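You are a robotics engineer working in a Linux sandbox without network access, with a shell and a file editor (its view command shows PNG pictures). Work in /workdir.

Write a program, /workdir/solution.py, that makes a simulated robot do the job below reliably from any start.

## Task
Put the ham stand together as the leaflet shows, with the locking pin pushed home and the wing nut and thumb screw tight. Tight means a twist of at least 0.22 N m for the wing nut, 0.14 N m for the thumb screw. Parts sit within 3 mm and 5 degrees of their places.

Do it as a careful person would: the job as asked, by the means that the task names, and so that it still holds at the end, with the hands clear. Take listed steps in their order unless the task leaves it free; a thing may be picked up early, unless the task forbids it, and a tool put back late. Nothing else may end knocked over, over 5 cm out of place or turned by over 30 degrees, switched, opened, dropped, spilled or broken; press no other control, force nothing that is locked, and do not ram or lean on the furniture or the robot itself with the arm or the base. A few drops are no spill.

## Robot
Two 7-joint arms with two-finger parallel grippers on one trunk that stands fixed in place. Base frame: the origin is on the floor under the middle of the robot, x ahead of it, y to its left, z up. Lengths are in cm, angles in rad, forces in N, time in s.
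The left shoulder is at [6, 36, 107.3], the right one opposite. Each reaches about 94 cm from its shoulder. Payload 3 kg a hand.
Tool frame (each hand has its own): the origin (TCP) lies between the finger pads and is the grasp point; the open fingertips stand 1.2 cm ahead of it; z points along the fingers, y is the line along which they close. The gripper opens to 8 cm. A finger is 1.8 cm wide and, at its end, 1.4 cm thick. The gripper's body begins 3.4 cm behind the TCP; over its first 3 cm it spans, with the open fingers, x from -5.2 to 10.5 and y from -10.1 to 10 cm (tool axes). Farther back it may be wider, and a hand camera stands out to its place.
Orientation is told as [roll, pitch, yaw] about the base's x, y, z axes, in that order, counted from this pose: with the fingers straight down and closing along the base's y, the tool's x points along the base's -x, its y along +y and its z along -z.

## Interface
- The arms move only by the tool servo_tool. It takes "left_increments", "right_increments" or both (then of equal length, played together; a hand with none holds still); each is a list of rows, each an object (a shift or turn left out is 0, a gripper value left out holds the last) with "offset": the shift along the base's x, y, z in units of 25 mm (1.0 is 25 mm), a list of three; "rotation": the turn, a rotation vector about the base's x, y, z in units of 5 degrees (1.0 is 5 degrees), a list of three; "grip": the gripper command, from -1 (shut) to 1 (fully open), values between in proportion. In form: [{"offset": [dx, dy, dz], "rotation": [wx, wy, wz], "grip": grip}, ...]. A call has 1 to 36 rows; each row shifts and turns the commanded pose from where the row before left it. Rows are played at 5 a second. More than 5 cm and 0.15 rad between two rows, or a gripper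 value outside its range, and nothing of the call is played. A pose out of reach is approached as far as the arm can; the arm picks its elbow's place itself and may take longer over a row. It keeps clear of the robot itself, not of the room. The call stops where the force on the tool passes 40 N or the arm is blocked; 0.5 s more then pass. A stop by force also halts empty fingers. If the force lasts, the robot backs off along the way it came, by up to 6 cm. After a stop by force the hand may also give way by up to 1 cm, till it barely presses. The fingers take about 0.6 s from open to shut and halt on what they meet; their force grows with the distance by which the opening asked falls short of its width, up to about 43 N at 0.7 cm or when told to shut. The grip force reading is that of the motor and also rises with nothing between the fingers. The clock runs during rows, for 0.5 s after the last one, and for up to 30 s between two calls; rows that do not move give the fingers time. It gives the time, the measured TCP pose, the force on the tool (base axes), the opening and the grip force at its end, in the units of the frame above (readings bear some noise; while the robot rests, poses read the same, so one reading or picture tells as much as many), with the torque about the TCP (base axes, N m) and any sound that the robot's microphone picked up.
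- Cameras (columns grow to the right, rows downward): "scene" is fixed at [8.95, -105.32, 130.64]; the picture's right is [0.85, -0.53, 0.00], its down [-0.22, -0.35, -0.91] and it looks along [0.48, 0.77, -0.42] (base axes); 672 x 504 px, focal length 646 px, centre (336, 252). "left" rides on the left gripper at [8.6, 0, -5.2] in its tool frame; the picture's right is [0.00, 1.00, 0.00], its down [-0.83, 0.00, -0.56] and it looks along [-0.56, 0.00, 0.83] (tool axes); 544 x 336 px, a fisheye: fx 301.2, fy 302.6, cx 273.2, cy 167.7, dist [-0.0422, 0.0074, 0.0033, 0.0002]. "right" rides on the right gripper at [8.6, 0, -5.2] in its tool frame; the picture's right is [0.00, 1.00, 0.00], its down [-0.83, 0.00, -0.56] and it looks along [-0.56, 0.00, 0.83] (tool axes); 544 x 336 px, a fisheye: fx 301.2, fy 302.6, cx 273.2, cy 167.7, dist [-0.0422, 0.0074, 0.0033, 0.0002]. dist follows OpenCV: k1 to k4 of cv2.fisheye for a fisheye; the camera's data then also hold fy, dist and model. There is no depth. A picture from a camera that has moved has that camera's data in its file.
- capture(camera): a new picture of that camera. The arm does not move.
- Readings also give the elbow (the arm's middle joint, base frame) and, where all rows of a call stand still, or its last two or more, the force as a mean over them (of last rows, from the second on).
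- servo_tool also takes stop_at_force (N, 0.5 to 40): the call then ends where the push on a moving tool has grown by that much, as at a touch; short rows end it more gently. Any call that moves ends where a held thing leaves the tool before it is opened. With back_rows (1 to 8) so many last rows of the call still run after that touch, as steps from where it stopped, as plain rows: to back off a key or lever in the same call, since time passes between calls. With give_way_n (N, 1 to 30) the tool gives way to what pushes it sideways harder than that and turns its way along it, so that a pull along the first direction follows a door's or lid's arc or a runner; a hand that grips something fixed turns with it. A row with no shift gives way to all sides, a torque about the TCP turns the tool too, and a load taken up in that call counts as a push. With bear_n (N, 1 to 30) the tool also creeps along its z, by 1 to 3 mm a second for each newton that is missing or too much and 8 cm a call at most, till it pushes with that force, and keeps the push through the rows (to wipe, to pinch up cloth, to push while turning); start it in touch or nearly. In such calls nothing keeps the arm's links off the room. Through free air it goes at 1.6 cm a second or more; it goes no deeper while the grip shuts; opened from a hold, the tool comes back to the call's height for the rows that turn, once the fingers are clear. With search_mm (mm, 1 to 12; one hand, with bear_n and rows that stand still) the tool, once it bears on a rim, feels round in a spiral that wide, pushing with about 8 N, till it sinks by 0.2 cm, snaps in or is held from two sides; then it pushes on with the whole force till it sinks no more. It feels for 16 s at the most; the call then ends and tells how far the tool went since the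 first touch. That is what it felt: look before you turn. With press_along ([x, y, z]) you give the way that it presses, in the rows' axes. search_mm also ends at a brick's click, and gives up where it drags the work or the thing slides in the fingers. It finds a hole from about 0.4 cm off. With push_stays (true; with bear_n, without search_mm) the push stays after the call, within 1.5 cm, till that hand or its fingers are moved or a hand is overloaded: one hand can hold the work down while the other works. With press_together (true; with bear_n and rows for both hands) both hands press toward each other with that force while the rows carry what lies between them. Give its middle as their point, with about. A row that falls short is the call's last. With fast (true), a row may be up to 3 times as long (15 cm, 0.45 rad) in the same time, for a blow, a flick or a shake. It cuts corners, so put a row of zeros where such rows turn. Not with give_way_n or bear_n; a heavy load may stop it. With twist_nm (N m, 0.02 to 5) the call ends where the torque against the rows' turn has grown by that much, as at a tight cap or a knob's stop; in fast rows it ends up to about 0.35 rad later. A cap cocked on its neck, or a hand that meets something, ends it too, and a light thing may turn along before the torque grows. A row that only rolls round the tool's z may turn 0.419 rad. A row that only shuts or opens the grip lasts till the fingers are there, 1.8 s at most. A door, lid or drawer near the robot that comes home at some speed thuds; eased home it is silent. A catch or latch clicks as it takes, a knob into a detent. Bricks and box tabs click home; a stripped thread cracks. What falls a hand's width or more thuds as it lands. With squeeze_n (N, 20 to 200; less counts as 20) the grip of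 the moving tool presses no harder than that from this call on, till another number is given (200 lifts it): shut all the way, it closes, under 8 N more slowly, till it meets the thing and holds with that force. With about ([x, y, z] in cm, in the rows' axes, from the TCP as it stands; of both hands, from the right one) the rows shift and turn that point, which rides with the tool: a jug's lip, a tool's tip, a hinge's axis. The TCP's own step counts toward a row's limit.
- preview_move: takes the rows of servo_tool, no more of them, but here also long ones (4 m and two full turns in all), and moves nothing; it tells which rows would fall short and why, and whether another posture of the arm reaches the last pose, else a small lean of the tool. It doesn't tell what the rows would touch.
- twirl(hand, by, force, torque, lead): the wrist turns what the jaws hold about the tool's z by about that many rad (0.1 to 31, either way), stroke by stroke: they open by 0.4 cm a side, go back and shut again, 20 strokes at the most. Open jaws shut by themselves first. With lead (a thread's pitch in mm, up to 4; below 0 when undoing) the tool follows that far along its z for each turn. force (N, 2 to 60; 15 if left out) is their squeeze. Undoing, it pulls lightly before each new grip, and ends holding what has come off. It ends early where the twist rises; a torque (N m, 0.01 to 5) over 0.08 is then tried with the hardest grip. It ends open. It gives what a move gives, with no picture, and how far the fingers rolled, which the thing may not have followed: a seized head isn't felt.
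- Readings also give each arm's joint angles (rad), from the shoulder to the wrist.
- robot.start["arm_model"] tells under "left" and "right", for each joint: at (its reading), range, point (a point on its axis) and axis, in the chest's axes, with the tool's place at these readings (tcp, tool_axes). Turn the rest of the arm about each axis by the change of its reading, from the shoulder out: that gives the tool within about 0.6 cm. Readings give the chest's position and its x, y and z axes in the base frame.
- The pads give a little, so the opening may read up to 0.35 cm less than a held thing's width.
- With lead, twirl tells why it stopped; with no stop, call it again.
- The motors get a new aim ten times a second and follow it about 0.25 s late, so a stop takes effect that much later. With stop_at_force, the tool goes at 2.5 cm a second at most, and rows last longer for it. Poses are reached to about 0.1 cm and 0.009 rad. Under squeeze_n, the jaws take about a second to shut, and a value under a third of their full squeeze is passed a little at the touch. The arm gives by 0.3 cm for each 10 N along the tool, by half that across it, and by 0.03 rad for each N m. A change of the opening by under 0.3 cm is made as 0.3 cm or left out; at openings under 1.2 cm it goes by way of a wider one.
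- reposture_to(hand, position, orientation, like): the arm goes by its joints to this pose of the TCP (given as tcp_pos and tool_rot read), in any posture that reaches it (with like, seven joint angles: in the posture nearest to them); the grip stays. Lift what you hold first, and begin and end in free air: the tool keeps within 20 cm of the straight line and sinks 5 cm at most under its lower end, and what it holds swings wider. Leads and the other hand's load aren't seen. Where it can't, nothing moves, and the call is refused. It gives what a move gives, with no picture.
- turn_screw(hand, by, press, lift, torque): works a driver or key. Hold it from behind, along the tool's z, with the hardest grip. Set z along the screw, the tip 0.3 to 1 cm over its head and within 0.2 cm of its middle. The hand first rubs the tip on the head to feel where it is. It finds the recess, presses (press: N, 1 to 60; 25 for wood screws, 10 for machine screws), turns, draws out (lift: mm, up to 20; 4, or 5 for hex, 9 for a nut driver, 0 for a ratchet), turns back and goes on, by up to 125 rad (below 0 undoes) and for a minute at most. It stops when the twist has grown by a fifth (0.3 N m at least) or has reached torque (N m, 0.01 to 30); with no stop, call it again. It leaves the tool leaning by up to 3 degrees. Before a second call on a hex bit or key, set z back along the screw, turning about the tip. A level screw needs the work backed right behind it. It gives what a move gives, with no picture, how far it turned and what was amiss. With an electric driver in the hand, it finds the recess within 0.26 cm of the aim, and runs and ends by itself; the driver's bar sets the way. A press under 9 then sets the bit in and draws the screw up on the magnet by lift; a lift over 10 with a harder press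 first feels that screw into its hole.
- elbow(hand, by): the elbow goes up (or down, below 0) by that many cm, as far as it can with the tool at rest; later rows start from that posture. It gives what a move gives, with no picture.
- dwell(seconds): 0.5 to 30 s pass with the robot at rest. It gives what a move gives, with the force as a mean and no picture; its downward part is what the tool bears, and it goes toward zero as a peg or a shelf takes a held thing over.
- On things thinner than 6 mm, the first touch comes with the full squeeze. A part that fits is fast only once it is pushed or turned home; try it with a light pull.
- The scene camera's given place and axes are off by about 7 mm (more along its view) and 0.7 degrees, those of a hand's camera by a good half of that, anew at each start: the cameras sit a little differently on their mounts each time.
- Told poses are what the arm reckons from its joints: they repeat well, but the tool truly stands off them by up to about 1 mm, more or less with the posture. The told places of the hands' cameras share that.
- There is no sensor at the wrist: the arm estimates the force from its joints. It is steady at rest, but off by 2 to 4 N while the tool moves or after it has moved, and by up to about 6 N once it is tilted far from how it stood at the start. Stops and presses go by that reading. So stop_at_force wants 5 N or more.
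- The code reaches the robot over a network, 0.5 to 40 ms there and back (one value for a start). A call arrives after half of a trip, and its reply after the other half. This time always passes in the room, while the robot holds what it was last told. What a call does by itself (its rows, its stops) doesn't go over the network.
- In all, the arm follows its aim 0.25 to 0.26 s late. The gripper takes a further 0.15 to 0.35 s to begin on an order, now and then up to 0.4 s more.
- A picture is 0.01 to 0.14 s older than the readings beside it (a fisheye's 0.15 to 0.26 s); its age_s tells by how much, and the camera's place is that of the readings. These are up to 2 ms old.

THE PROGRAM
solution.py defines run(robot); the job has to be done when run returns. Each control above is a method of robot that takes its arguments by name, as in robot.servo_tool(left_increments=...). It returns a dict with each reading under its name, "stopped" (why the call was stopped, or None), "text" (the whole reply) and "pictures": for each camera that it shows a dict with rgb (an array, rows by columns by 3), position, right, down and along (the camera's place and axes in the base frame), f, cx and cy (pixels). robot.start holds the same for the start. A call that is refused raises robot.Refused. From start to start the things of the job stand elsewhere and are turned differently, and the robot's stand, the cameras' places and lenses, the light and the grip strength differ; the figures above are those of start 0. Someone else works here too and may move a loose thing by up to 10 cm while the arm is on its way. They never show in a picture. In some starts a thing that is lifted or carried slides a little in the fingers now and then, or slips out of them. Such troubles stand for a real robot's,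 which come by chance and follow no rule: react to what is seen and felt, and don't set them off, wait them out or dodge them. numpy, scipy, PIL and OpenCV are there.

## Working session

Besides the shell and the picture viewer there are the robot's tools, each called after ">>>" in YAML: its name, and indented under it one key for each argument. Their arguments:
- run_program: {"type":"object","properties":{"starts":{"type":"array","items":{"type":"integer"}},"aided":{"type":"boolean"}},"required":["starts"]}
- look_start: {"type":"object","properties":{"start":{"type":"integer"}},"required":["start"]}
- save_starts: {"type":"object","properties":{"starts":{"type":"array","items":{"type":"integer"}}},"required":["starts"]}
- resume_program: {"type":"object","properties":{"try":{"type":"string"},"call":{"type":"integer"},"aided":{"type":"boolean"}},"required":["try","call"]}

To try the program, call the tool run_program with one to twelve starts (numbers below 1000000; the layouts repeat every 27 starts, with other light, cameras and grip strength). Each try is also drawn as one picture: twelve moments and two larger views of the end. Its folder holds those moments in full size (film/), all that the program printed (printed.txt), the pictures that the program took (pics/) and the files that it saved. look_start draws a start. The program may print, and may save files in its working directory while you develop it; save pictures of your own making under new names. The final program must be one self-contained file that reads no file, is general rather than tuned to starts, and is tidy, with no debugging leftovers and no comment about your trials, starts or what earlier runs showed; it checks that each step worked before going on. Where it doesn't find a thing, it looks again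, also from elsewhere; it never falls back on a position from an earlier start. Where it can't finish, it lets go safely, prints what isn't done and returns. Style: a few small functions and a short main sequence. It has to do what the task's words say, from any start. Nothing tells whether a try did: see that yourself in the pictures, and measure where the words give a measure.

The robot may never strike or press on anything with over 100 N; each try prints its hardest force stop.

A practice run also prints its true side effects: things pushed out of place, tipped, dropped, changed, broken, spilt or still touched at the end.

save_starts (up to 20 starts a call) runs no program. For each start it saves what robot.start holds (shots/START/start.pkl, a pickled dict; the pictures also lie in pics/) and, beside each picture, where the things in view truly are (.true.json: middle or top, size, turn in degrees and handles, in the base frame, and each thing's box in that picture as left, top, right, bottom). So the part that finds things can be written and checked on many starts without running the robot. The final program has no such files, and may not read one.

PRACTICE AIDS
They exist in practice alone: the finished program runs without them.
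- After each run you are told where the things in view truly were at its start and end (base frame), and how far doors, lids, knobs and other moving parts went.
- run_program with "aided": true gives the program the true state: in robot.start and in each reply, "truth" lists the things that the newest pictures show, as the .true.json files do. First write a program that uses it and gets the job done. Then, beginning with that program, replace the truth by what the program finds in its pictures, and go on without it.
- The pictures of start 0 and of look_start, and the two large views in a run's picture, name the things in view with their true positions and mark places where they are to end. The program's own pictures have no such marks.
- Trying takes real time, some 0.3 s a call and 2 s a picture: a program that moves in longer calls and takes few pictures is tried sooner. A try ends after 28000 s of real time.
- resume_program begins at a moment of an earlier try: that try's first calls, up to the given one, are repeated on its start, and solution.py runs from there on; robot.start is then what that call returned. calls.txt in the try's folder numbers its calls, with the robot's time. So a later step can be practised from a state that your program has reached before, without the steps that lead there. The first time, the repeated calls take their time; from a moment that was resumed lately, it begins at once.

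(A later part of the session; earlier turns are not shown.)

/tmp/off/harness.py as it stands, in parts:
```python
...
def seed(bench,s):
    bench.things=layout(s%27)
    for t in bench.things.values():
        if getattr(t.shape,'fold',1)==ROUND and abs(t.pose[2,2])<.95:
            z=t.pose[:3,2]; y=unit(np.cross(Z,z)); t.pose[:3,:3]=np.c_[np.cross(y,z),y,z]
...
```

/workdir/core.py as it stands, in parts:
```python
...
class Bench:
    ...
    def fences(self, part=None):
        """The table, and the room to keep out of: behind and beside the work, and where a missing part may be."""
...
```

```bash
cd /workdir; cat src/h_job.py; cat dv.py smoke.py build.py
```

```text
# ---------------------------------------------------------------- the steps

PITCH = .125
TIGHT = .36
THREAD = .8
KEY = shift(-13.5, 0, 6.75)
FAR, NEAR = 76.5, -8.6
STUD = [Grasp(shift(-.6, 0, 21.35 + abs(tilt) / 110) @ turn(Z, yaw) @ turn(Y, tilt) @ DOWN, .62, 3.5, abs(tilt) / 10)
        for yaw in range(0, 360, 30) for tilt in (-15, 0, 15)]
LEANS = [turn(Z, yaw) @ turn(Y, tilt) @ turn(Z, roll) @ DOWN for yaw in range(45, 121, 15) for tilt in (30, 45, 60) for roll in (0, 180)]
PROPS = np.array([shift(-13.5, 3.2 - carry(lean, box(-.9, .9, -1.4, 1.4, 0, 1.25))[:, 1].min(), 6) @ lean for lean in LEANS])


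def inspect(bench, arm, part, out=0.):
    """Checks by eye that a part is seated; in doubt, from more sides."""
    views, receiver = [View(arm)], bench.things[LEAFLET[part.name][1]]
    while True:
        found, start = [], part.pose
        for part.pose in start @ turns(12)[:6 if part.shape is NUT else 1]:
            loose = spread(.15, np.degrees(.1 / part.shape.radius) * np.array([1, 1, 4 if part.shape is NUT else 1]))
            found.append((bench.measure({part: loose, receiver: on_top(.05, .2)}, views)[0], part.pose))
        score, part.pose = max(found, key=lambda guess: guess[0])
        if score > SEEN and seated(bench, part, out):
            return
        if len(views) == 3:
            raise Trouble('the %s is not in its place' % part.name)
        views.append(bench.look(arm, part.middle, 14 + part.shape.radius, views))


def target_of(bench, part):
    """The stop at which a part is let go: its place, but the washer falls the last bit down its stud."""
    kind, goal = part.shape, place_of(bench, part)
    return Stop(goal @ shift(z=.35 * (kind is WASHER)), goal[:3, 2] * (kind.stroke + 1.2), 0, 2 * ROUND if kind is NUT else None)


def offer(bench, part, hands=None):
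    """Brings a part before its place; tells the arm and the place."""
    target = target_of(bench, part)
    arm = fetch(bench, part, target, hands or bench.arms)
    return arm, hover(bench, arm, target, bench.things[LEAFLET[part.name][1]], part.shape.stroke)


def like_place(bench, part):
    """The place of a round part on its receiver, turned as the part is."""
    return LEAFLET[part.name][2] @ turn(Z, heading(inv(place_of(bench, part)) @ part.pose))


def stand_in(bench, part):
    """Stands a part in or on the part that takes it."""
    if not seated(bench, part):
        arm, goal = offer(bench, part)
        lower(arm, goal, part.shape.stroke)
        part.pose = goal @ shift(z=(inv(goal) @ place_of(bench, part))[2, 3])
        withdraw(bench, arm, part)
        inspect(bench, arm, part)


def base_path(bench):
    """Poses by which the base slides to the table's near edge if it stands far off, or with its socket by the leaflet."""
    base = bench.things['base'].pose
    board = flat(bench.first[0], base[2, 3])
    backward = base[:3, 0] @ board[:3, 0] < 0
    step = gap(base, board @ shift(38.4 if backward else 40, NEAR) @ turn(Z, 180 * backward))
    far = np.linalg.norm((base @ KEY)[:2, 3] - bench.arms[1].chain.points[0, :2]) > FAR
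    if 'upright' in bench.done or not (far or backward) or np.linalg.norm(step * (1, 1, 0, 0, 0, 20)) < 1.2:
        return []
    return [nudge(base, k * step) for k in np.linspace(0, 1, int(np.linalg.norm(step * (1, 1, 0, 0, 0, 20)) / .7) + 2)]


def slide_base(bench, path):
    """Slides the base along a path with the right fingers as a key in its socket; the left camera sees how it follows."""
    base, (watcher, arm) = bench.things['base'], bench.arms
    swept = [Thing('base', BASE, at) for at in path[1:]]
    for part in [bench.things[name] for name in bench.to_do()]:
        if clearance(carry(part.pose, part.shape.skin)[None], swept)[0] < .5 and clearance(carry(part.pose, part.shape.skin)[None], [base])[0] > .3:
            move_aside(bench, part, lambda ghost: clearance(carry(ghost.pose, ghost.shape.skin)[None], swept)[0] > 2)
    hold = key = min((KEY @ turn(Z, yaw) @ DOWN for yaw in (90, -90)), key=lambda key: arm.chain.solve(path @ key)[1].max())
    bench.park(arm)
    bench.travel(watcher, bench.first[0] @ shift(-2, -14, 34) @ DOWN)
    arm.grip(2)
    bench.travel(arm, shift(z=4) @ base.pose @ key)
    bench.check(arm, base, on_top())
    arm.move(shift(z=2) @ base.pose @ key, step=.5)
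    try:
        if arm.move(base.pose @ key, step=.3, stop_at_force=8):
            raise Trouble('the fingers do not go into the socket')
        for piece in np.array_split(np.array(path[1:] + path[-1:] * 8), len(path) // 8 + 2):
            stopped = arm.follow(between([arm.tool, *piece @ hold], .7))
            views, found = [View(watcher)], []
            for lag in range(-20, 21, 8):
                base.pose = flat(arm.tool @ inv(KEY @ turn(Z, lag) @ inv(KEY) @ key), base.pose[2, 3])
                found.append((bench.measure({base: on_top(.7, 3)}, views)[0], base.pose))
            score, base.pose = max(found, key=lambda guess: guess[0])
            if stopped or score < SEEN:
                raise Trouble('the base does not slide')
            hold = flat(inv(base.pose) @ arm.tool @ DOWN, KEY[2, 3]) @ DOWN
        arm.move(base.pose @ key, step=.3)
    finally:
        arm.move(shift(z=4) @ arm.tool, step=.7)


def cornered(bench, part):
    """Whether a small part lies so close before the board that the jaws can hardly take it, and the board can still give way."""
    board = bench.things['board'].pose
    x, y, _ = carry(inv(board), part.middle)
    if part.shape.radius > 3 or abs(x) > 21 or y > -12.5 or (inv(bench.first[0]) @ board)[1, 3] > 1:
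        return False
    level(part)
    return all(visit(arm, part.shape, Stop(part.pose, LIFT), part.shape.grasps, bench.obstacles(None, part))[0].min() > 7 for arm in bench.arms)


def shove_board(bench):
    """Pushes the board back a little with both open fingers on its front edge."""
    board = bench.things['board'].pose
    tools = np.array([board @ shift(x, -14, 1.65) @ turn(Z, yaw) @ DOWN for x in range(-4, 4) for yaw in (90, -90)])
    costs = [tool_costs(arm, tools, 8 - SLACK, LIFT, bench.obstacles()) + abs(carry(inv(board), tools[:, :3, 3])[:, 0] + 1) for arm in bench.arms]
    side, best = np.unravel_index(np.argmin(costs), np.shape(costs))
    arm, tool = bench.arms[side], tools[best]
    bench.park(bench.other(arm))
    arm.grip(8)
    bench.travel(arm, shift(*LIFT) @ tool)
    if not arm.move(tool, step=.5, stop_at_force=8):
        arm.move(shift(*2.8 * board[:3, 1]) @ tool, step=.1, stop_at_force=20)
    arm.move(shift(*LIFT - .3 * board[:3, 1]) @ arm.tool, step=.7)


def push_home(bench, arm, pin):
    """Pushes the held pin along its hole, ever harder; where it meets the rim, it tries again a little aside."""
    base, place = bench.things['base'], like_place(bench, pin)
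    for aside in (Z / 4, -Z / 4, X / 4, -X / 4, Z / 2, 0 * Z):
        for force in (10, 16, 22, 28):
            arm.bear(-place_of(bench, pin)[:3, 2], force, rows=20 if .5 < offset(bench, pin)[0] < 4.8 or force == 10 else 8)
        if offset(bench, pin)[0] < 4.5:
            return
        arm.settle(base.pose @ shift(*aside) @ place @ shift(z=PIN.stroke + .6) @ inv(arm.hold))
    arm.move(base.pose @ place @ shift(z=PIN.stroke + 1.5) @ inv(arm.hold), step=.3)
    raise Trouble('the pin does not go in')


def brace(bench, arm, keep_out):
    """Holds the stand against the pin's push: down by the upright's stud, or else with shut fingers behind the socket."""
    upright, things = bench.things['upright'], bench.obstacles(arm) + [keep_out]
    costs, _ = visit(arm, UPRIGHT, Stop(upright.pose, LIFT), STUD, things)
    if costs.min() < 30:
        seize(bench, arm, upright, STUD[costs.argmin()])
        return arm.bear(-Z, 20, rows=10, push_stays=True)
    tools = bench.things['base'].pose @ PROPS
    costs = tool_costs(arm, shift(*.3 * upright.pose[:3, 1]) @ tools, -SLACK, LIFT / 2, things)
    if np.isinf(costs.min()):
        raise Trouble('the %s hand has no room to hold the stand' % arm.side)
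    arm.grip(0)
    bench.travel(arm, tools[costs.argmin()] @ shift(z=-BACK))
    arm.move(tools[costs.argmin()], step=.3, stop_at_force=7)


def lock(bench, pin):
    """Pushes the pin home with the hand on the socket's side while the other one holds the stand down."""
    if seated(bench, pin):
        return
    arm, helper = bench.arms[::1 if bench.things['base'].pose[1, 0] < 0 else -1]
    if seated(bench, pin, PIN.stroke - 1):
        level(pin)
        leg = plan([arm], PIN, Stop(pin.pose, Z / 10), Stop(place_of(bench, pin), Z / 10), [], bench.obstacles(None, pin), [arm])
        if not leg.arm:
            raise Trouble('there is no way to grasp the pin')
        take(bench, leg, pin)
    else:
        _, goal = offer(bench, pin, [arm])
        arm.move(goal @ shift(z=PIN.stroke - .3) @ inv(arm.hold), step=.2, stop_at_force=6)
    brace(bench, helper, arm.body(bench.things['base'].pose @ like_place(bench, pin) @ inv(arm.hold)))
    push_home(bench, arm, pin)
    withdraw(bench, arm, pin)
    withdraw(bench, helper, bench.things['upright'])
    inspect(bench, helper, pin)


def turning_room(bench, part, reach, counts):
    """The arm that can best turn a part from above, its tool's pose on the seat as a stroke begins, and the stroke in degrees."""
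    tools, options = np.array([shift(z=reach) @ turn(Z, -yaw) @ DOWN for yaw in range(0, 360, 10)]), []
    for arm in bench.arms:
        costs = tool_costs(arm, place_of(bench, part) @ tools, part.shape.grasps[0].width + .7, Z * part.shape.stroke, bench.obstacles(None, part))
        for first, count in itertools.product(range(len(tools)), counts):
            options.append((np.roll(costs, -first)[:count + 1].max() + 25 / count, arm, tools[first], 10 * count))
    cost, *best = min(options, key=lambda option: option[0])
    if np.isinf(cost):
        raise Trouble('no hand has room to turn the ' + part.name)
    return best


def straddle(bench, arm, part, first, width):
    """Brings the open jaws round a part that stands on its thread, in line with that."""
    def tool(above=0.):
        return place_of(bench, part) @ shift(z=max(0, offset(bench, part)[0]) + above) @ first

    receiver = bench.things[LEAFLET[part.name][1]]
    bench.park(bench.other(arm))
    arm.grip(width)
    bench.travel(arm, tool(3))
    bench.check(arm, receiver, in_place(receiver))
    bench.approach(arm, tool(), step=.7)
    return tool


def stroke(arm, arc, pace, idle):
    """Grips and turns through an arc, in small steps once the twist rises; tells whether it got tight."""
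    start, twists, before = arm.tool, [0, 0], [jaws(0)]
    for _ in range(30):
        left, rising = arc - (heading(inv(start) @ arm.tool) + 30) % 360 + 30, twists[-1] > TIGHT / 2
        if left < 4 or min(twists[-2:]) > TIGHT:
            break
        if arm.roll(min(left, 4 if rising else arc), pace, before, squeeze_n=34, twist_nm=TIGHT) or rising:
            twists.append(arm.twist(2) - np.median(idle))
        before = []
    return min(twists[-2:]) > TIGHT


def spin_on(bench, nut):
    """Sets the wing nut on the stud and turns it down, stroke by stroke, till it is tight."""
    if not seated(bench, nut, NUT.stroke - .2):
        arm, goal = offer(bench, nut)
        arm.settle(goal @ shift(z=NUT.stroke + .2) @ inv(arm.hold))
        arm.bear(-Z, 5, rows=10)
        withdraw(bench, arm, nut)
        inspect(bench, arm, nut, NUT.stroke - .2)
    (arm, first, arc), idle, width = turning_room(bench, nut, 1.7, (4, 5, 6, 8, 10)), [], NUT.grasps[0].width + 1.5
    tool = straddle(bench, arm, nut, first, width)
    for count in range(round(360 * (offset(bench, nut)[0] / PITCH + 3) / arc * 1.3)):
        idle.append(arm.twist(1 if count else 4))
        if stroke(arm, arc, 20 if offset(bench, nut)[0] > .3 else 7, idle):
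            withdraw(bench, arm, nut)
            return inspect(bench, arm, nut)
        turned = (heading(inv(tool()) @ arm.tool) + 30) % 360 - 30
        nut.pose = nut.pose @ shift(z=-min(PITCH * turned / 360, offset(bench, nut)[0]))
        arm.roll(-turned, 22, [jaws(width)], [row_for(arm.tool @ turn(Z, -turned), tool())])
    raise Trouble('the wing nut does not get tight')


def drive_in(bench, screw):
    """Stands the thumb screw in the collar's boss and turns it down till it is tight."""
    if not seated(bench, screw, THREAD + .3):
        arm, goal = offer(bench, screw)
        lower(arm, goal @ shift(z=THREAD), SCREW.stroke - THREAD)
        withdraw(bench, arm, screw)
        inspect(bench, arm, screw, THREAD + .3)
    arm, first, _ = turning_room(bench, screw, 3.75, (20,))
    straddle(bench, arm, screw, first @ turn(Z, 100), 4.2)
    for _ in range(12):
        reply = arm.note(arm.robot.twirl(hand=arm.side, by=31, force=20, torque=.3, lead=10 * PITCH))
        if 'twist' in reply['text']:
            break
    screw.pose = place_of(bench, screw)
    withdraw(bench, arm, screw)
    inspect(bench, arm, screw)


STEPS = {PIN: lock, NUT: spin_on, SCREW: drive_in}


# ---------------------------------------------------------------- the job

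ATTEMPTS = 5


def shed(bench, arm):
    """Puts what a hand holds back where it was, or else down at a free stop, or else just down."""
    part, grasp = arm.held, arm.leg.grasp._replace(tool=inv(arm.hold))
    arm.leg = arm.leg._replace(grasp=grasp)
    stops = (stop for stop in [arm.leg.source] + stops_for(bench, part)
             if visit(arm, part.shape, stop, [grasp], bench.obstacles(arm))[0][0] < np.inf)
    for stop in itertools.islice(stops, 3):
        with contextlib.suppress(Trouble):
            put_down(bench, arm, stop)
        if not arm.held:
            return
    with contextlib.suppress(NoWay):
        bench.travel(arm, shift(*LIFT) @ arm.leg.source.pose @ inv(arm.hold))
    arm.move(shift(z=TABLE - carry(part.pose, part.shape.corners)[:, 2].min()) @ arm.tool, step=.3, stop_at_force=6)


def let_go(bench):
    """After trouble: frees the hands and draws them back."""
    for arm in sorted(bench.arms, key=lambda arm: bool(arm.held)):
        with contextlib.suppress(Trouble, arm.robot.Refused):
            if arm.held and not seated(bench, arm.held, max(0, arm.held.shape.stroke - 1)):
                shed(bench, arm)
        arm.held = None
        if arm.tool[2, 3] < TABLE + 34:
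            arm.grip(opening(arm.tool, arm.width, bench.known.values()))
            arm.move(arm.tool @ shift(z=-3.5), step=.7, stop_at_force=15)


def install(bench, name):
    STEPS.get(LEAFLET[name][0], stand_in)(bench, bench.things[name])
    bench.done.append(name)
    for arm in bench.arms:
        arm.shunned.clear()


def work(bench, doubted):
    """Looks at everything and does what is left; tells whether nothing was."""
    take_stock(bench, doubted)
    left, path = bench.to_do(), base_path(bench)
    if path:
        return slide_base(bench, path)
    for name in left:
        if cornered(bench, bench.things[name]):
            return shove_board(bench)
        install(bench, name)
    return not left


def run(robot):
    bench, rounds, doubted = Bench(robot), collections.Counter(), None
    while rounds[len(bench.done)] < ATTEMPTS:
        rounds[len(bench.done)] += 1
        try:
            if work(bench, doubted):
                break
            doubted = None
        except (Trouble, robot.Refused) as trouble:
            print('Trouble:', trouble)
            doubted = next(iter(bench.to_do()), None)
            let_go(bench)
    for arm in bench.arms:
        with contextlib.suppress(Trouble, KeyError):
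            bench.park(arm)
    print('Not done: ' + ', '.join(bench.to_do()) if bench.to_do() else 'The ham stand is together.')
"dev only: runs core.run with a trace file, snapshots and a picture log"
from harness import *
import harness,builtins
TR=open('trace.txt','w',buffering=1); T0=time.time()
def tr(*a):
    r=CUR.get('robot'); builtins.print('%4d %4.0f %4.0f'%(r.n,r.last.get('clock',0),time.time()-T0) if r else '',*a,file=TR)
harness.print=tr
def both(*a): tr(*a); builtins.print(CUR['robot'].n,*a)
core.print=both
def wrap(o,name,pre=None,post=None):
    f=getattr(o,name)
    def g(*a,**k):
        x=pre(*a,**k) if pre else None
        r=f(*a,**k)
        if post: post(r,x,*a,**k)
        return r
    setattr(o,name,g)
def terr(t):
    c=[np.array(x['centre']) for x in CUR['robot'].last.get('truth') or [] if NAMES.get(x['name']) and NAMES[x['name']] in t.name]
    return str(min((t.middle-x for x in c),key=np.linalg.norm).round(1)) if c else ''
def fmt(g): return '%s %s'%(g[:3].round(2),np.degrees(g[3:]).round(1))
def postm(r,x,bench,loose,views,*a):
    if sys._getframe(2).f_code.co_name not in('guesses','confirm'):
        for t,sc,b in zip(loose,r,x): tr('    fit@%s v%d %s %.2f d%s e%s'%(sys._getframe(2).f_code.co_name,len(LOG)-1,t.name,sc,fmt(gap(b@shift(*t.shape.middle),t.pose@shift(*t.shape.middle))),terr(t)))
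wrap(Bench,'measure',lambda b,loose,*a,**k:[t.pose for t in loose],postm)
wrap(Bench,'__init__',lambda b,r:CUR.update(bench=b))
def prepick(bench,leg,part): tr('  pick',part.name,leg.arm.side,'cost %.1f w%.2f'%(leg.cost,leg.grasp.width),'at',leg.grasp.tool[:3,3].round(2),'z',leg.grasp.tool[:3,2].round(2),'to',leg.target.pose[:3,3].round())
wrap(core,'pick',prepick,lambda r,x,b,leg,p:tr('   held',leg.arm.width,'tilt %.0f'%np.degrees(np.arccos(-leg.arm.tool[2,2].clip(-1,1)))))
wrap(core,'lower',None,lambda r,x,arm,goal,over:tr('   lowered',fmt(gap(goal,arm.held.pose))))
def postbear(r,x,arm,*a,**k): tr('   bear',arm.side,a[1],k.get('search_mm',''),fmt(gap(x,arm.tool)),[r[s+'_contact_force'] for s in('left','right') if s+'_contact_force' in r and (s==arm.side or CUR.get('tag')=='pin')],np.round(offset(CUR['bench'],arm.held),2) if arm.held else '')
wrap(Arm,'bear',lambda arm,*a,**k:arm.tool,postbear)
wrap(Arm,'twist',None,lambda r,x,arm,n:n>1 and tr('   twist',n,round(r,2),arm.width))
wrap(core,'stroke',lambda arm,*a:arm.tool,lambda r,x,arm,arc,pace,idle:tr('   stroke %.0f of %d idle %.2f w%.2f'%(apart(x,arm.tool)[1],arc,np.median(idle),arm.width),CUR['robot'].last[arm.side+'_contact_force'],r))
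wrap(core,'inspect',None,lambda r,x,b,arm,p,*a:tr('   inspected',np.round(offset(b,p),2)))
wrap(core,'take_stock',lambda *a:tr('stock',a[1:]),lambda r,x,b,*a:snap(CUR['robot'],b,'stock'))
wrap(core,'scrutinize',None,lambda r,x,b,p,*a:tr('   close',p.name,round(r[0],2),r[1][:3,3].round(1)))
wrap(core,'calibrate',None,lambda r,x,b,v:tr('   cal',r.round(2),' '.join(t.name[:3]+terr(t) for t in b.things.values())))
wrap(core,'let_go',lambda b:(tr('   at',' '.join('%s:%d'%(f.name,f.lineno) for f in traceback.extract_tb(sys.exc_info()[2]) if f.name!='g')),snap(CUR['robot'],b,'trouble')))
def preinstall(b,name): CUR.update(tag=name); tr('INSTALL',name)
def postinstall(r,x,b,name): snap(CUR['robot'],b,name)
wrap(core,'install',preinstall,postinstall)
def restore(robot,run,n):
    "the stock of an earlier try of the same start"
    b=unsnap(robot,run,n); robot.n=0; CUR['bench']=b; b.known=dict(b.things)
    for a in b.arms: a.note(robot.start)
    return b
def go(f):
    def run(robot):
        CUR['robot']=robot=Robot(robot)
        try: f(robot)
        except Exception: both(traceback.format_exc()[-900:])
        finally: pickle.dump(LOG,open('log.pkl','wb')); both('clock %.0f real %.0f'%(robot.last.get('clock',0),time.time()-T0))
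    return run
"offline smoke test of solution.py through the dv wrapper: smoke.py START"
import sys,os; sys.path.insert(0,'/workdir')
s=int(sys.argv[1]); os.makedirs('/tmp/w_start%d'%s,exist_ok=True); os.chdir('/tmp/w_start%d'%s)
from fake import *
import warnings; warnings.simplefilter('ignore')
core.rough_fit=lambda*a:0
_s=core.seize
def seize(b,arm,p,g): arm.robot.r.want=g.width; _s(b,arm,p,g)
core.seize=seize
_f=Fake.servo_tool
def servo(s,**k):
    if k.get('bear_n') and 'bench' in CUR:
        for a in CUR['bench'].arms:
            if a.held and a.side+'_increments' in k and a.held.name in('pin','wing nut','thumb screw'):
                d=offset(CUR['bench'],a.held)[0]-dict(p=0,w=.9,t=2.1)[a.held.name[0]]
                for _ in range(4): _f(s,**{a.side+'_increments':[dict(offset=list(np.array(k['press_along'])*d/10))]})
    return _f(s,**k)
Fake.servo_tool=servo
import dv
core.take_stock=lambda b,*a:b.things or seed(b,s%27)
exec(open('/workdir/solution.py').read()); run(Fake(s%27))
import sys,glob
files=sorted(glob.glob('/workdir/src/*.py'))
src=''.join(open(f).read() for f in files)
open('/workdir/core.py','w').write(src)
if 'final' in sys.argv: open('/workdir/solution.py','w').write(src)
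```

```bash
cd /workdir; cat harness.py fake.py tv.py; cat t15.py; cat v1.py
```

```text
"dev only: logging, snapshots and truth seeds"
import sys,os,pickle,io,time,traceback,glob
sys.path.insert(0,'/workdir')
import core
from core import *
from lay import NAMES,SH,truepose,layout
np.set_printoptions(precision=3,suppress=True,linewidth=200)
SHAPES={k:v for k,v in vars(core).items() if isinstance(v,Solid)}
class Robot:
    def __init__(s,r): s.r=r; s.start=r.start; s.Refused=r.Refused; s.n=0; s.truth={}; s.texts=[]; s.up(r.start)
    def up(s,r):
        for t in r.get('truth',[]) or []: s.truth[t['name'],round(t['centre'][1]/4) if 'block' in t['name'] else 0]=t
        s.last={**s.__dict__.get("last",{}),**r}
    def __getattr__(s,k):
        f=getattr(s.r,k)
        def g(**kw):
            r=f(**kw); s.n+=1; s.up(r)
            ex=[l for l in r['text'].split('\n') if l.strip() and 'joints allow' not in l and not l.startswith(('left_','right_','chest','clock','head','stops so far'))]
            ex=[l.replace("the commanded pose now lies on the row's line, as far along as the tool got","").replace("the force on the tool changed by as much as was asked","force") for l in ex]
            if ex and k not in('capture','preview_move'): print('   [%d %s] %s'%(s.n,k,' | '.join(ex)[:400]))
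            return r
        return g
def dumps(o):
    f=io.BytesIO(); p=pickle.Pickler(f); ids={id(v):k for k,v in SHAPES.items()}
    p.persistent_id=lambda x:'robot' if isinstance(x,Robot) else ids.get(id(x)); p.dump(o); return f.getvalue()
def loads(b,robot=None):
    u=pickle.Unpickler(io.BytesIO(b)); u.persistent_load=lambda k:robot if k=='robot' else SHAPES[k]; return u.load()
LOG=[]; CUR={}
_init=View.__init__
def init(s,arm):
    _init(s,arm); b=CUR.get('bench')
    LOG.append(dict(n=arm.robot.n,side=arm.side,lens=s.lens,tool=s.tool,width=arm.width,mount=arm.mount,held=arm.held and arm.held.name,tag=CUR.get('tag'),things={k:t.pose for k,t in b.things.items()} if b else {},truth=list(arm.robot.truth.values())))
    s.log=LOG[-1]
View.__init__=init
_fit=core.fit
def fit2(loose,views,others,*a,**kw):
    r=_fit(loose,views,others,*a,**kw)
    for v in views:
        if hasattr(v,'log'): v.log.setdefault('fits',{}).update({t.name:(t.pose,float(x)) for t,x in zip(loose,r)}); v.log['mount']=v.arm.mount
    return r
core.fit=fit2
def snap(robot,o,tag=''):
    open('snap%d.pkl'%robot.n,'wb').write(dumps(o)); print('== snap',robot.n,tag)
def unsnap(robot,run,n):
    robot.n=n; return loads(open(sorted(glob.glob('/workdir/runs/%s*/snap%d.pkl'%(run,n)),key=len)[0],'rb').read(),robot)
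def main(go):
    def run(robot):
        t=time.time()
        try: go(Robot(robot))
        except Exception: print(traceback.format_exc()[-900:])
        finally: pickle.dump(LOG,open('log.pkl','wb')); print('real %.0fs'%(time.time()-t))
    return run
def seed(bench,s):
    bench.things=layout(s%27)
    for t in bench.things.values():
        if getattr(t.shape,'fold',1)==ROUND and abs(t.pose[2,2])<.95:
            z=t.pose[:3,2]; y=unit(np.cross(Z,z)); t.pose[:3,:3]=np.c_[np.cross(y,z),y,z]
def whichstart(): return int(os.getcwd().split('start')[-1].split('_')[0])
class Offline(View):
    def __init__(s,l,arm=None):
        s.lens,s.tool,s.error,s.log=l['lens'],l['tool'],np.zeros(6),l
        s.arm=arm or type('A',(),dict(mount=l['mount'],side=l['side']))()
        s.blinds=[Thing('finger',FINGER_SOLID,s.tool@f) for f in fingers(l['width'])]
        s.image=cv2.GaussianBlur(255*(s.lens['rgb'].astype(np.float32)/255)**1.5,(0,0),.7); s.size=np.array(s.image.shape[1::-1]); s.discount([])
def things_of(l,fitted=True):
    T={k:Thing(k,SH[k],p) for k,p in l['things'].items()}
    if fitted:
        for k,(p,_) in l.get('fits',{}).items():
            if k in SH: T[k]=Thing(k,SH[k],p)
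    return T
def picture(v,things,others=(),size=520,crop=None,gamma=.7,pad=15,label='',dots=True):
    from PIL import Image,ImageDraw
    uv=[v.outline(t,others)[1] for t in things]; lo,hi=np.zeros(2,int),v.size
    if crop is not None:
        c=np.vstack([v.pixels(carry(t.pose,t.shape.corners)) if isinstance(t,Thing) else v.pixels(np.array(t)) for t in crop]); lo=np.clip(c.min(0)-pad,0,v.size-20).astype(int); hi=np.clip(c.max(0)+pad,lo+20,v.size).astype(int)
    k=size/max(hi-lo); a=(255*(v.lens['rgb'][lo[1]:hi[1],lo[0]:hi[0]]/255.)**gamma).astype(np.uint8)
    im=Image.fromarray(a).resize((int((hi[0]-lo[0])*k),int((hi[1]-lo[1])*k)),Image.BICUBIC); d=ImageDraw.Draw(im)
    if dots:
      for u,col in zip(uv,itertools.cycle([(0,255,0),(255,0,255),(0,255,255),(255,255,0)])):
        for x,y in (u-lo+.5)*k: d.rectangle([x-.5,y-.5,x+.5,y+.5],fill=col)
    d.text((2,2),label,fill=(255,0,0)); return im
def tile(ims,f='/tmp/a.png',width=1600):
    from PIL import Image
    x=y=h=0; pos=[]
    for im in ims:
        if x+im.width>width: x=0;y+=h+2;h=0
        pos.append((x,y)); x+=im.width+2; h=max(h,im.height)
    W=Image.new('RGB',(width,y+h))
    for im,p in zip(ims,pos): W.paste(im,p)
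    W.save(f)
def getlog(run): return pickle.load(open(sorted(glob.glob('/workdir/runs/%s*/log.pkl'%run),key=len)[0],'rb'))
"dev only: kinematic stand-in for the robot; no pictures"
from harness import *
import harness
class Fake(Robot):
    class Refused(Exception): pass
    def __init__(s,k):
        s.start=pickle.load(open(f'/workdir/shots/{k}/start.pkl','rb')); s.s={a:b for a,b in s.start.items() if a not in('pictures','arm_model')}; s.n=0; s.truth={}; s.rows=0; s.last=s.s
        s.ch={h:Chain(s.start,h) for h in('left','right')}; s.want=0; s.worst=(9,None)
        for h,c in s.ch.items(): c.low,c.high=np.transpose(s.start['arm_model'][h]['range'])+[[.03],[-.03]]; c.low[3]=.5
    def dwell(s,**k): s.n+=1; return dict(s.s,stopped=None,text='')
    def capture(s,camera): s.n+=1; return dict(text='',pictures={camera:s.start['pictures'][camera]})
    def servo_tool(s,about=None,**k):
        s.n+=1
        for h,c in s.ch.items():
            rows=k.get(h+'_increments'); 
            if not rows: continue
            assert len(rows)<=36
            T=read_pose(s.s,h); q=np.array(s.s[h+'_joint angles']); s.rows+=len(rows)
            for r in rows:
                st=np.r_[np.array(r.get('offset',(0,0,0)))*2.5,np.radians(r.get('rotation',(0,0,0)))*5]
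                assert np.linalg.norm(st[:3])<5 and np.linalg.norm(st[3:])<.42
                T=nudge(T,st); q=c.solve(T[None],q,pull=0,rounds=3)[0][0]
                if 'grip' in r: s.s[h+'_grip_width']=max((r['grip']+1)*4,s.want-.08 if r['grip']<=-1 else 0)
            T=c.forward(q[None])[0][0]; s.s[h+'_tcp_pos']=list(T[:3,3]); s.s[h+'_tool_rot']=list(Rotation.from_matrix((T@turn(Y,180))[:3,:3]).as_euler('xyz')); s.s[h+'_joint angles']=list(q)
        return dict(s.s,stopped=None,text='')
core.fit=lambda loose,*a,**k:np.ones(len(loose))*.5
def fromsnap(run,n):
    k=int(glob.glob('/workdir/runs/%s*'%run)[0].split('start')[-1]); robot=Fake(k%27); bench=unsnap(robot,run,n)
    for a in bench.arms:
        h=a.side; robot.s.update({h+'_tcp_pos':list(a.tool[:3,3]),h+'_tool_rot':list(Rotation.from_matrix((a.tool@turn(Y,180))[:3,:3]).as_euler('xyz')),h+'_joint angles':list(a.joints),h+'_grip_width':a.width})
    return robot,bench
Fake.twirl=lambda s,**k:dict(s.s,stopped=None,text='')
"tv.py RUN from to [all]: compact trace"
import sys,glob,re
f=glob.glob('/workdir/runs/%s/trace.txt'%sys.argv[1])[0]; a,b=int(sys.argv[2]),int(sys.argv[3])
for l in open(f):
    m=re.match(r'\s*(\d+)\s+(\d+)\s+(\d+) (.*)',l)
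    if not m or not a<=int(m[1])<=b or 'snap' in l or 'stocked' in l: continue
    t=re.sub(r'stops so far: \d+, the hardest at \d+ N( \| )?','',m[4].strip()).strip()
    if t.endswith(('servo_tool]','dwell]')) or t.startswith(('held','lowered','stock','cal')) and len(sys.argv)<5 or re.search(r'hand\): force;',t): continue
    if t.startswith('fit@') and len(sys.argv)<5:
        sc=float(re.search(r' (\d\.\d\d) d',t)[1]); e=[abs(float(x)) for x in re.findall(r'-?\d+\.\d*',t.split(' e')[-1])] if ' e[' in t else []
        if sc>.33 and max(e+[0])<.25 or 'scrut' in t: continue
    if t.startswith('cal'): t=t.split(']')[0]
    t=re.sub(r'\s+',' ',t).replace('[ ','[').replace(' ]',']').replace('-0. ','0 ').replace('0. ','0 ').replace('-0.]','0]').replace('0.]','0]').replace('servo_tool','').replace('fit@','').replace('stopped in row','stop@').replace('the commanded pose is now the measured one','')
    print(m[1],t[:190])
"offline: the whole job on the kinematic stand-in.  t15.py all|fir,sec LAYOUTS ; env FAR, NOISE"
from fake import *
import contextlib,warnings; warnings.simplefilter('ignore')
core.rough_fit=lambda*a:0
core.FAR=float(os.environ.get('FAR',core.FAR)); NOISE=int(os.environ.get('NOISE',1))
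def wrap(name,pre=None,post=None):
    f=getattr(core,name)
    def g(*a,**k):
        if pre: pre(*a,**k)
        r=f(*a,**k)
        return post and post(r,*a,**k) or r
    setattr(core,name,g)
def say(t): CUR['txt']+=t
tilt=lambda arm:np.degrees(np.arccos(-arm.tool[2,2].clip(-1,1)))
wrap('seize',lambda bench,arm,part,grasp:setattr(arm.robot,'want',grasp.width))
wrap('pick',lambda bench,leg,part:say(leg.arm.side[0]+('[%s]'%part.name[:3] if part.name!=CUR['name'] else '')),lambda r,bench,leg,part:say('%.0f%s'%(tilt(leg.arm),'(%.0f)'%leg.cost if leg.cost>7 else '')))
wrap('slide_base',lambda *a:say(' SLIDE'))
wrap('brace',None,lambda r,b,arm,k:say('H%.0f%s'%(tilt(arm),'p'*(arm.width<.1))))
wrap('turning_room',None,lambda r,*a:say('T%s%d'%(r[0].side[0],r[2])))
Fake.twirl=lambda s,**k:dict(s.s,stopped=None,text='twist')
def bear(arm,way,n,**k):
    if arm.held and arm.held.shape is NUT: arm.move(shift(z=-.7)@arm.tool)
    if arm.held and arm.held.shape is PIN: arm.move(shift(*way*offset(CUR['bench'],arm.held)[0])@arm.tool)
Arm.bear=bear
Arm.twist=lambda arm,n:1. if n==2 else 0
_roll=Arm.roll
def roll(arm,deg,*a,**k):
    _roll(arm,min(deg,10) if CUR["strokes"]>2 else deg,*a,**k); b=CUR['bench']; p=b.things[CUR['name']]; CUR['strokes']+=deg>0
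    if CUR['strokes']>2: p.pose=place_of(b,p); return 'torque'
Arm.roll=roll
for s in map(int,sys.argv[2:]):
    robot=Fake(s); bench=Bench(robot); t0=time.time(); CUR.update(txt='',s=s,bench=bench); seed(bench,s); bench.fences()
    rng=np.random.default_rng(s+100*NOISE)
    if NOISE:
        for t in bench.things.values(): t.nudge(rng.normal(size=6)*((.05,.05,.03,.005,.005,.01) if t.name in LEAFLET else (.05,.05,.02,0,0,.002)))
    for n in ['base']+list(LEAFLET):
        CUR.update(name=n,strokes=0)
        for attempt in range(2):
          try:
            if n=='base': base_path(bench) and core.slide_base(bench,base_path(bench))
            elif n[:3] in sys.argv[1] or sys.argv[1]=='all': 
                say(' '+n[:3]+':')
                if cornered(bench,bench.things[n]):
                    say('SHOVE'); shove_board(bench); B=bench.things['board']
                    for t in [B]+[bench.things[m] for m in bench.to_do() if bench.things[m].middle[2]>82]: t.pose=shift(2.2)@t.pose
                install(bench,n)
            break
          except Trouble as e:
            say('FAIL(%s@%s)'%(str(e)[:40],'/'.join(f.name for f in traceback.extract_tb(sys.exc_info()[2])[2:] if f.name not in 'g')))
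            open('/tmp/fail_%d_%s.pkl'%(s,n[:3]),'wb').write(dumps((bench,robot.s))); let_go(bench)
            if 'no way to grasp' in str(e): break
        if n!='base' and n not in bench.done: bench.things[n].pose=place_of(bench,bench.things[n]); bench.done.append(n)
    for a in bench.arms: bench.park(a)
    print(s,'%.0fs'%(time.time()-t0),CUR['txt'],flush=True); LOG.clear()
from harness import *
L=getlog(sys.argv[1]); ims=[]; size=int(sys.argv[3]) if len(sys.argv)>3 else 530
for i in eval(sys.argv[2]):
    l=L[i]; v=Offline(l); T=things_of(l); f=[T[k] for k in l.get('fits',{}) if k in T]
    crop=[t for t in f if t.name not in('base','board','upright')] if len(sys.argv)>4 else None
    ims.append(picture(v,f,T.values(),size,crop or None,pad=int(sys.argv[4]) if len(sys.argv)>4 else 0,label='%d n%d %s %s'%(i%len(L),l['n'],l['side'],l['tag'])))
tile(ims); print(len(L))
```

```bash
cd /workdir; grep -rh "twirl" runs/*/trace.txt runs/*/printed.txt 2>/dev/null | head -10; ls runs | tail -20
cat > solution.py <<'E'
import sys; sys.path.insert(0,'/workdir')
from dv import *
@go
def run(robot): core.run(robot)
E
cp solution.py /tmp/sol_full.py
PYTHONPATH=. python - <<'E'
s=open('smoke.py').read().replace("t=2.1","t=.8"); open('smoke.py','w').write(s)
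s=open('fake.py').read().replace("Fake.twirl=lambda s,**k:dict(s.s,stopped=None,text='')","Fake.twirl=lambda s,**k:dict(s.s,stopped=None,text='twist')"); open('fake.py','w').write(s)
s=open('harness.py').read().replace("""            if ex and k not in""","""            if k=='twirl': print('   TWIRL',{a:b for a,b in r.items() if a not in('text','truth','pictures') and not any(w in a for w in('joint','chest','elbow'))},r['text'][-500:].replace('\\n',' | '))
            if ex and k not in"""); open('harness.py','w').write(s)
E
python build.py; OMP_NUM_THREADS=1 timeout 500 python smoke.py 0 | tail -8
```

```text
028_start0
028_start1
028_start10
028_start2
029_start0
029_start1
029_start10
029_start2
030_start0
030_start1
030_start10
030_start2
031_start0
031_start1
031_start10
031_start2
032_start2
032_start29
032_start56
032_start83
    left, path = bench.to_do(), base_path(bench)
                                ~~~~~~~~~^^^^^^^
  File "/workdir/core.py", line 1408, in base_path
    board = flat(bench.first[0], base[2, 3])
                 ~~~~~~~~~~~^^^
TypeError: 'NoneType' object is not subscriptable

0 clock 0 real 0
```

```bash
cd /workdir; python - <<'E'
s=open('smoke.py').read().replace("core.take_stock=lambda b,*a:b.things or seed(b,s%27)","core.take_stock=lambda b,*a:b.things or (seed(b,s%27),b.fences())"); open('smoke.py','w').write(s)
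E
cat solution.py; grep -n "TWIRL" harness.py | head -2; OMP_NUM_THREADS=1 timeout 550 python smoke.py 0 | tail -8
```

```text
import sys; sys.path.insert(0,'/workdir')
from dv import *
@go
def run(robot): core.run(robot)
20:            if k=='twirl': print('   TWIRL',{a:b for a,b in r.items() if a not in('text','truth','pictures') and not any(w in a for w in('joint','chest','elbow'))},r['text'][-500:].replace('\n',' | '))
468 Trouble: the wing nut does not get tight
532 Trouble: the wing nut does not get tight
596 Trouble: the wing nut does not get tight
660 Trouble: the wing nut does not get tight
724 Trouble: the wing nut does not get tight
788 Trouble: the wing nut does not get tight
792 Not done: wing nut, thumb screw
792 clock 0 real 59
```

>>> run_program:
  starts: [0,2,10,12]
  aided: true

```text
start 0: the program ran to its end; ended at 1956 s after 896 calls; force stops 1, the hardest at 40 N; side effects: none; picture: runs/033_start0/film.png
truly, at the start (base frame, cm): ham stand base middle [63.9, -13.6, 83.5], turned -86.0 degrees; upright arm middle [75.0, 37.1, 92.4], turned -90.0 degrees; locking pin middle [60.6, 22.0, 83.2], turned -90.0 degrees; cradle block middle [76.4, 22.5, 83.6], turned -90.0 degrees; cradle block middle [76.4, 14.5, 83.6], turned -90.0 degrees; steel spike middle [69.5, 12.5, 82.9], turned -90.0 degrees; drip dish middle [58.7, 37.5, 82.4], turned -90.0 degrees; hoof collar middle [67.0, 31.5, 85.3], turned -90.0 degrees; brass washer middle [58.5, 16.2, 82.4], turned -90.0 degrees; wing nut middle [71.7, 20.2, 82.1], turned 88.0 degrees; thumb screw middle [63.0, 12.5, 82.5], turned -90.0 degrees; ham stand parts board middle [66.5, 27.0, 81.7], turned -90.0 degrees; coffee pot middle [64.0, 58.0, 90.0], turned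 -40.0 degrees
truly, at the end (base frame, cm): ham stand base middle [64.0, -13.4, 83.5], turned -87.0 degrees; upright arm middle [63.4, -2.3, 92.0], turned -86.0 degrees; locking pin middle [60.8, -0.1, 85.2], turned -86.0 degrees; cradle block middle [69.3, -25.7, 84.3], turned 94.0 degrees; cradle block middle [60.1, -26.1, 84.3], turned -87.0 degrees; steel spike middle [64.7, -25.9, 83.5], turned -57.0 degrees; drip dish middle [64.0, -13.5, 83.3], turned 93.0 degrees; hoof collar middle [63.4, -2.3, 104.9], turned -86.0 degrees; brass washer middle [63.2, 0.7, 101.7], turned -23.0 degrees; wing nut middle [63.2, 0.7, 103.0], turned -80.0 degrees; thumb screw middle [63.6, -5.3, 108.6], turned -149.0 degrees; coffee pot middle [64.0, 58.0, 90.0], turned -40.0 degrees; leaflet middle [67.8, -60.2, 93.3], turned -93.0 degrees
313 Trouble: the pin is not in its place
427 Trouble: the wing nut is not where it was
682 Trouble: the thumb screw is not where it was
806 Trouble: the washer is out of its place
896 The ham stand is together.
896 clock 1956 real 2142

start 2: the program ran to its end; ended at 756 s after 316 calls; force stops 0; side effects: none; picture: runs/033_start2/film.png
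truly, at the start (base frame, cm): ham stand base middle [67.2, -17.8, 83.5], turned 92.0 degrees; upright arm middle [77.9, 29.6, 92.4], turned 104.0 degrees; locking pin middle [60.7, 17.0, 83.2], turned -90.0 degrees; cradle block middle [76.4, 17.5, 83.6], turned -90.0 degrees; cradle block middle [76.4, 9.5, 83.6], turned -90.0 degrees; steel spike middle [69.5, 7.5, 82.9], turned -90.0 degrees; drip dish middle [58.7, 32.5, 82.4], turned -90.0 degrees; hoof collar middle [67.0, 26.5, 85.3], turned -90.0 degrees; brass washer middle [58.5, 11.2, 82.4], turned -90.0 degrees; wing nut middle [52.9, 11.0, 81.1], turned -179.0 degrees; thumb screw middle [63.0, 7.5, 82.5], turned -90.0 degrees; coffee pot middle [64.0, 53.0, 90.0], turned -40.0 degrees; ball of churro dough middle [85.8, -29.7, 82.2], turned 180.0 degrees; ham stand parts board middle [66.5, 22.0, 81.7], turned -90.0 degrees; small clay dish middle [90.0, -10.0, 81.8], turned 180.0 degrees; ball of churro dough middle [93.0, -29.8, 82.3], turned -180.0 degrees
truly, at the end (base frame, cm): ham stand base middle [59.5, -16.4, 83.5], turned 86.0 degrees; upright arm middle [77.9, 29.6, 92.4], turned 104.0 degrees; locking pin middle [60.7, 17.0, 83.2], turned -90.0 degrees; cradle block middle [76.4, 17.5, 83.6], turned -90.0 degrees; cradle block middle [76.4, 9.5, 83.6], turned -90.0 degrees; steel spike middle [69.5, 7.5, 82.9], turned -90.0 degrees; drip dish middle [58.7, 32.5, 82.4], turned -90.0 degrees; hoof collar middle [67.0, 26.5, 85.3], turned -90.0 degrees; brass washer middle [58.5, 11.2, 82.4], turned -90.0 degrees; wing nut middle [52.9, 11.0, 81.1], turned -179.0 degrees; thumb screw middle [63.0, 7.5, 82.5], turned -90.0 degrees; coffee pot middle [64.0, 53.0, 90.0], turned -40.0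 degrees; leaflet middle [67.5, -62.1, 93.3], turned -86.0 degrees
316 Not done: first block, second block, spike, dish, upright, pin, collar, washer, wing nut, thumb screw
316 clock 756 real 817

start 10: the program ran to its end; ended at 4602 s after 2722 calls; force stops 0; side effects: none; picture: runs/033_start10/film.png
truly, at the start (base frame, cm): ham stand base middle [72.8, -15.0, 83.5], turned -91.0 degrees; upright arm middle [80.0, 37.1, 92.4], turned -90.0 degrees; locking pin middle [65.7, 22.0, 83.2], turned -90.0 degrees; cradle block middle [81.4, 22.5, 83.6], turned -90.0 degrees; cradle block middle [81.4, 14.5, 83.6], turned -90.0 degrees; steel spike middle [74.5, 12.5, 82.9], turned -90.0 degrees; drip dish middle [63.7, 37.5, 82.4], turned -90.0 degrees; hoof collar middle [72.0, 31.5, 85.3], turned -90.0 degrees; brass washer middle [63.5, 16.2, 82.4], turned -90.0 degrees; wing nut middle [63.0, 27.5, 82.5], turned 0.0 degrees; thumb screw middle [58.0, 7.9, 81.5], turned -147.0 degrees; ham stand parts board middle [71.5, 27.0, 81.7], turned -90.0 degrees; coffee pot middle [69.0, 58.0, 90.0], turned -40.0 degrees
truly, at the end (base frame, cm): ham stand base middle [73.0, -15.0, 83.5], turned -91.0 degrees; upright arm middle [73.2, -3.9, 92.0], turned -90.0 degrees; locking pin middle [70.6, -1.5, 85.2], turned -90.0 degrees; cradle block middle [77.4, -27.6, 84.3], turned 89.0 degrees; cradle block middle [68.2, -27.4, 84.3], turned -90.0 degrees; steel spike middle [72.8, -27.5, 83.5], turned 58.0 degrees; drip dish middle [73.0, -15.0, 83.3], turned 89.0 degrees; hoof collar middle [73.2, -3.8, 104.9], turned -88.0 degrees; brass washer middle [73.2, -0.9, 101.7], turned -154.0 degrees; wing nut middle [73.2, -0.9,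 103.0], turned 38.0 degrees; thumb screw middle [58.0, 7.8, 81.5], turned -147.0 degrees; coffee pot middle [69.0, 58.0, 90.0], turned -40.0 degrees; leaflet middle [69.5, -58.5, 93.3], turned -89.0 degrees
truly, parts that move: monday lid of the morning pill box turns from 0 (shut) to 110 (open) degrees: -0 at the start, -0 to -0 on the way, -0 at the end; tuesday lid of the morning pill box turns from 0 (shut) to 110 (open) degrees: -0 at the start, -0 to -0 on the way, -0 at the end
399 Trouble: the washer has slipped out
493 Trouble: the washer is not in sight
544 Trouble: the dish is out of its place
1159 Trouble: the wing nut does not get tight
1520 Trouble: the wing nut does not get tight
1837 Trouble: the wing nut does not get tight
2117 Trouble: the wing nut does not get tight
2407 Trouble: the wing nut does not get tight
2719 Trouble: the wing nut does not get tight
2722 Not done: wing nut, thumb screw
2722 clock 4602 real 5933

start 12: the program ran to its end; ended at 2529 s after 1216 calls; force stops 0; side effects: none; picture: runs/033_start12/film.png
truly, at the start (base frame, cm): ham stand base middle [74.7, -20.3, 83.5], turned -89.0 degrees; upright arm middle [85.0, 32.1, 92.4], turned -90.0 degrees; locking pin middle [70.7, 17.0, 83.2], turned -90.0 degrees; cradle block middle [86.4, 17.5, 83.6], turned -90.0 degrees; cradle block middle [86.4, 9.5, 83.6], turned -90.0 degrees; steel spike middle [79.5, 7.5, 82.9], turned -90.0 degrees; drip dish middle [68.7, 32.5, 82.4], turned -90.0 degrees; hoof collar middle [77.4, 32.2, 85.3], turned -95.0 degrees; brass washer middle [68.5, 11.2, 82.4], turned -90.0 degrees; wing nut middle [80.0, 13.0, 82.1], turned 70.0 degrees; thumb screw middle [73.0, 7.5, 82.5], turned -90.0 degrees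; ham stand parts board middle [76.5, 22.0, 81.7], turned -90.0 degrees
truly, at the end (base frame, cm): ham stand base middle [74.9, -20.3, 83.5], turned -90.0 degrees; upright arm middle [74.9, -9.2, 92.0], turned -90.0 degrees; locking pin middle [72.4, -6.8, 85.2], turned -90.0 degrees; cradle block middle [79.5, -32.8, 84.3], turned 90.0 degrees; cradle block middle [70.3, -32.8, 84.3], turned -90.0 degrees; steel spike middle [74.9, -32.8, 83.5], turned 88.0 degrees; drip dish middle [74.9, -20.4, 83.3], turned 90.0 degrees; hoof collar middle [75.0, -9.1, 104.9], turned -87.0 degrees; brass washer middle [74.8, -6.2, 101.7], turned 1.0 degrees; wing nut middle [74.9, -6.2, 103.0], turned -36.0 degrees; thumb screw middle [75.1, -12.2, 108.6], turned -52.0 degrees
311 Trouble: the dish is not in its place
586 Trouble: the jaws missed the wing nut
649 Trouble: the jaws missed the wing nut
722 Trouble: the dish is out of its place
775 Trouble: the right arm has no room
1216 The ham stand is together.
1216 clock 2529 real 2782
```

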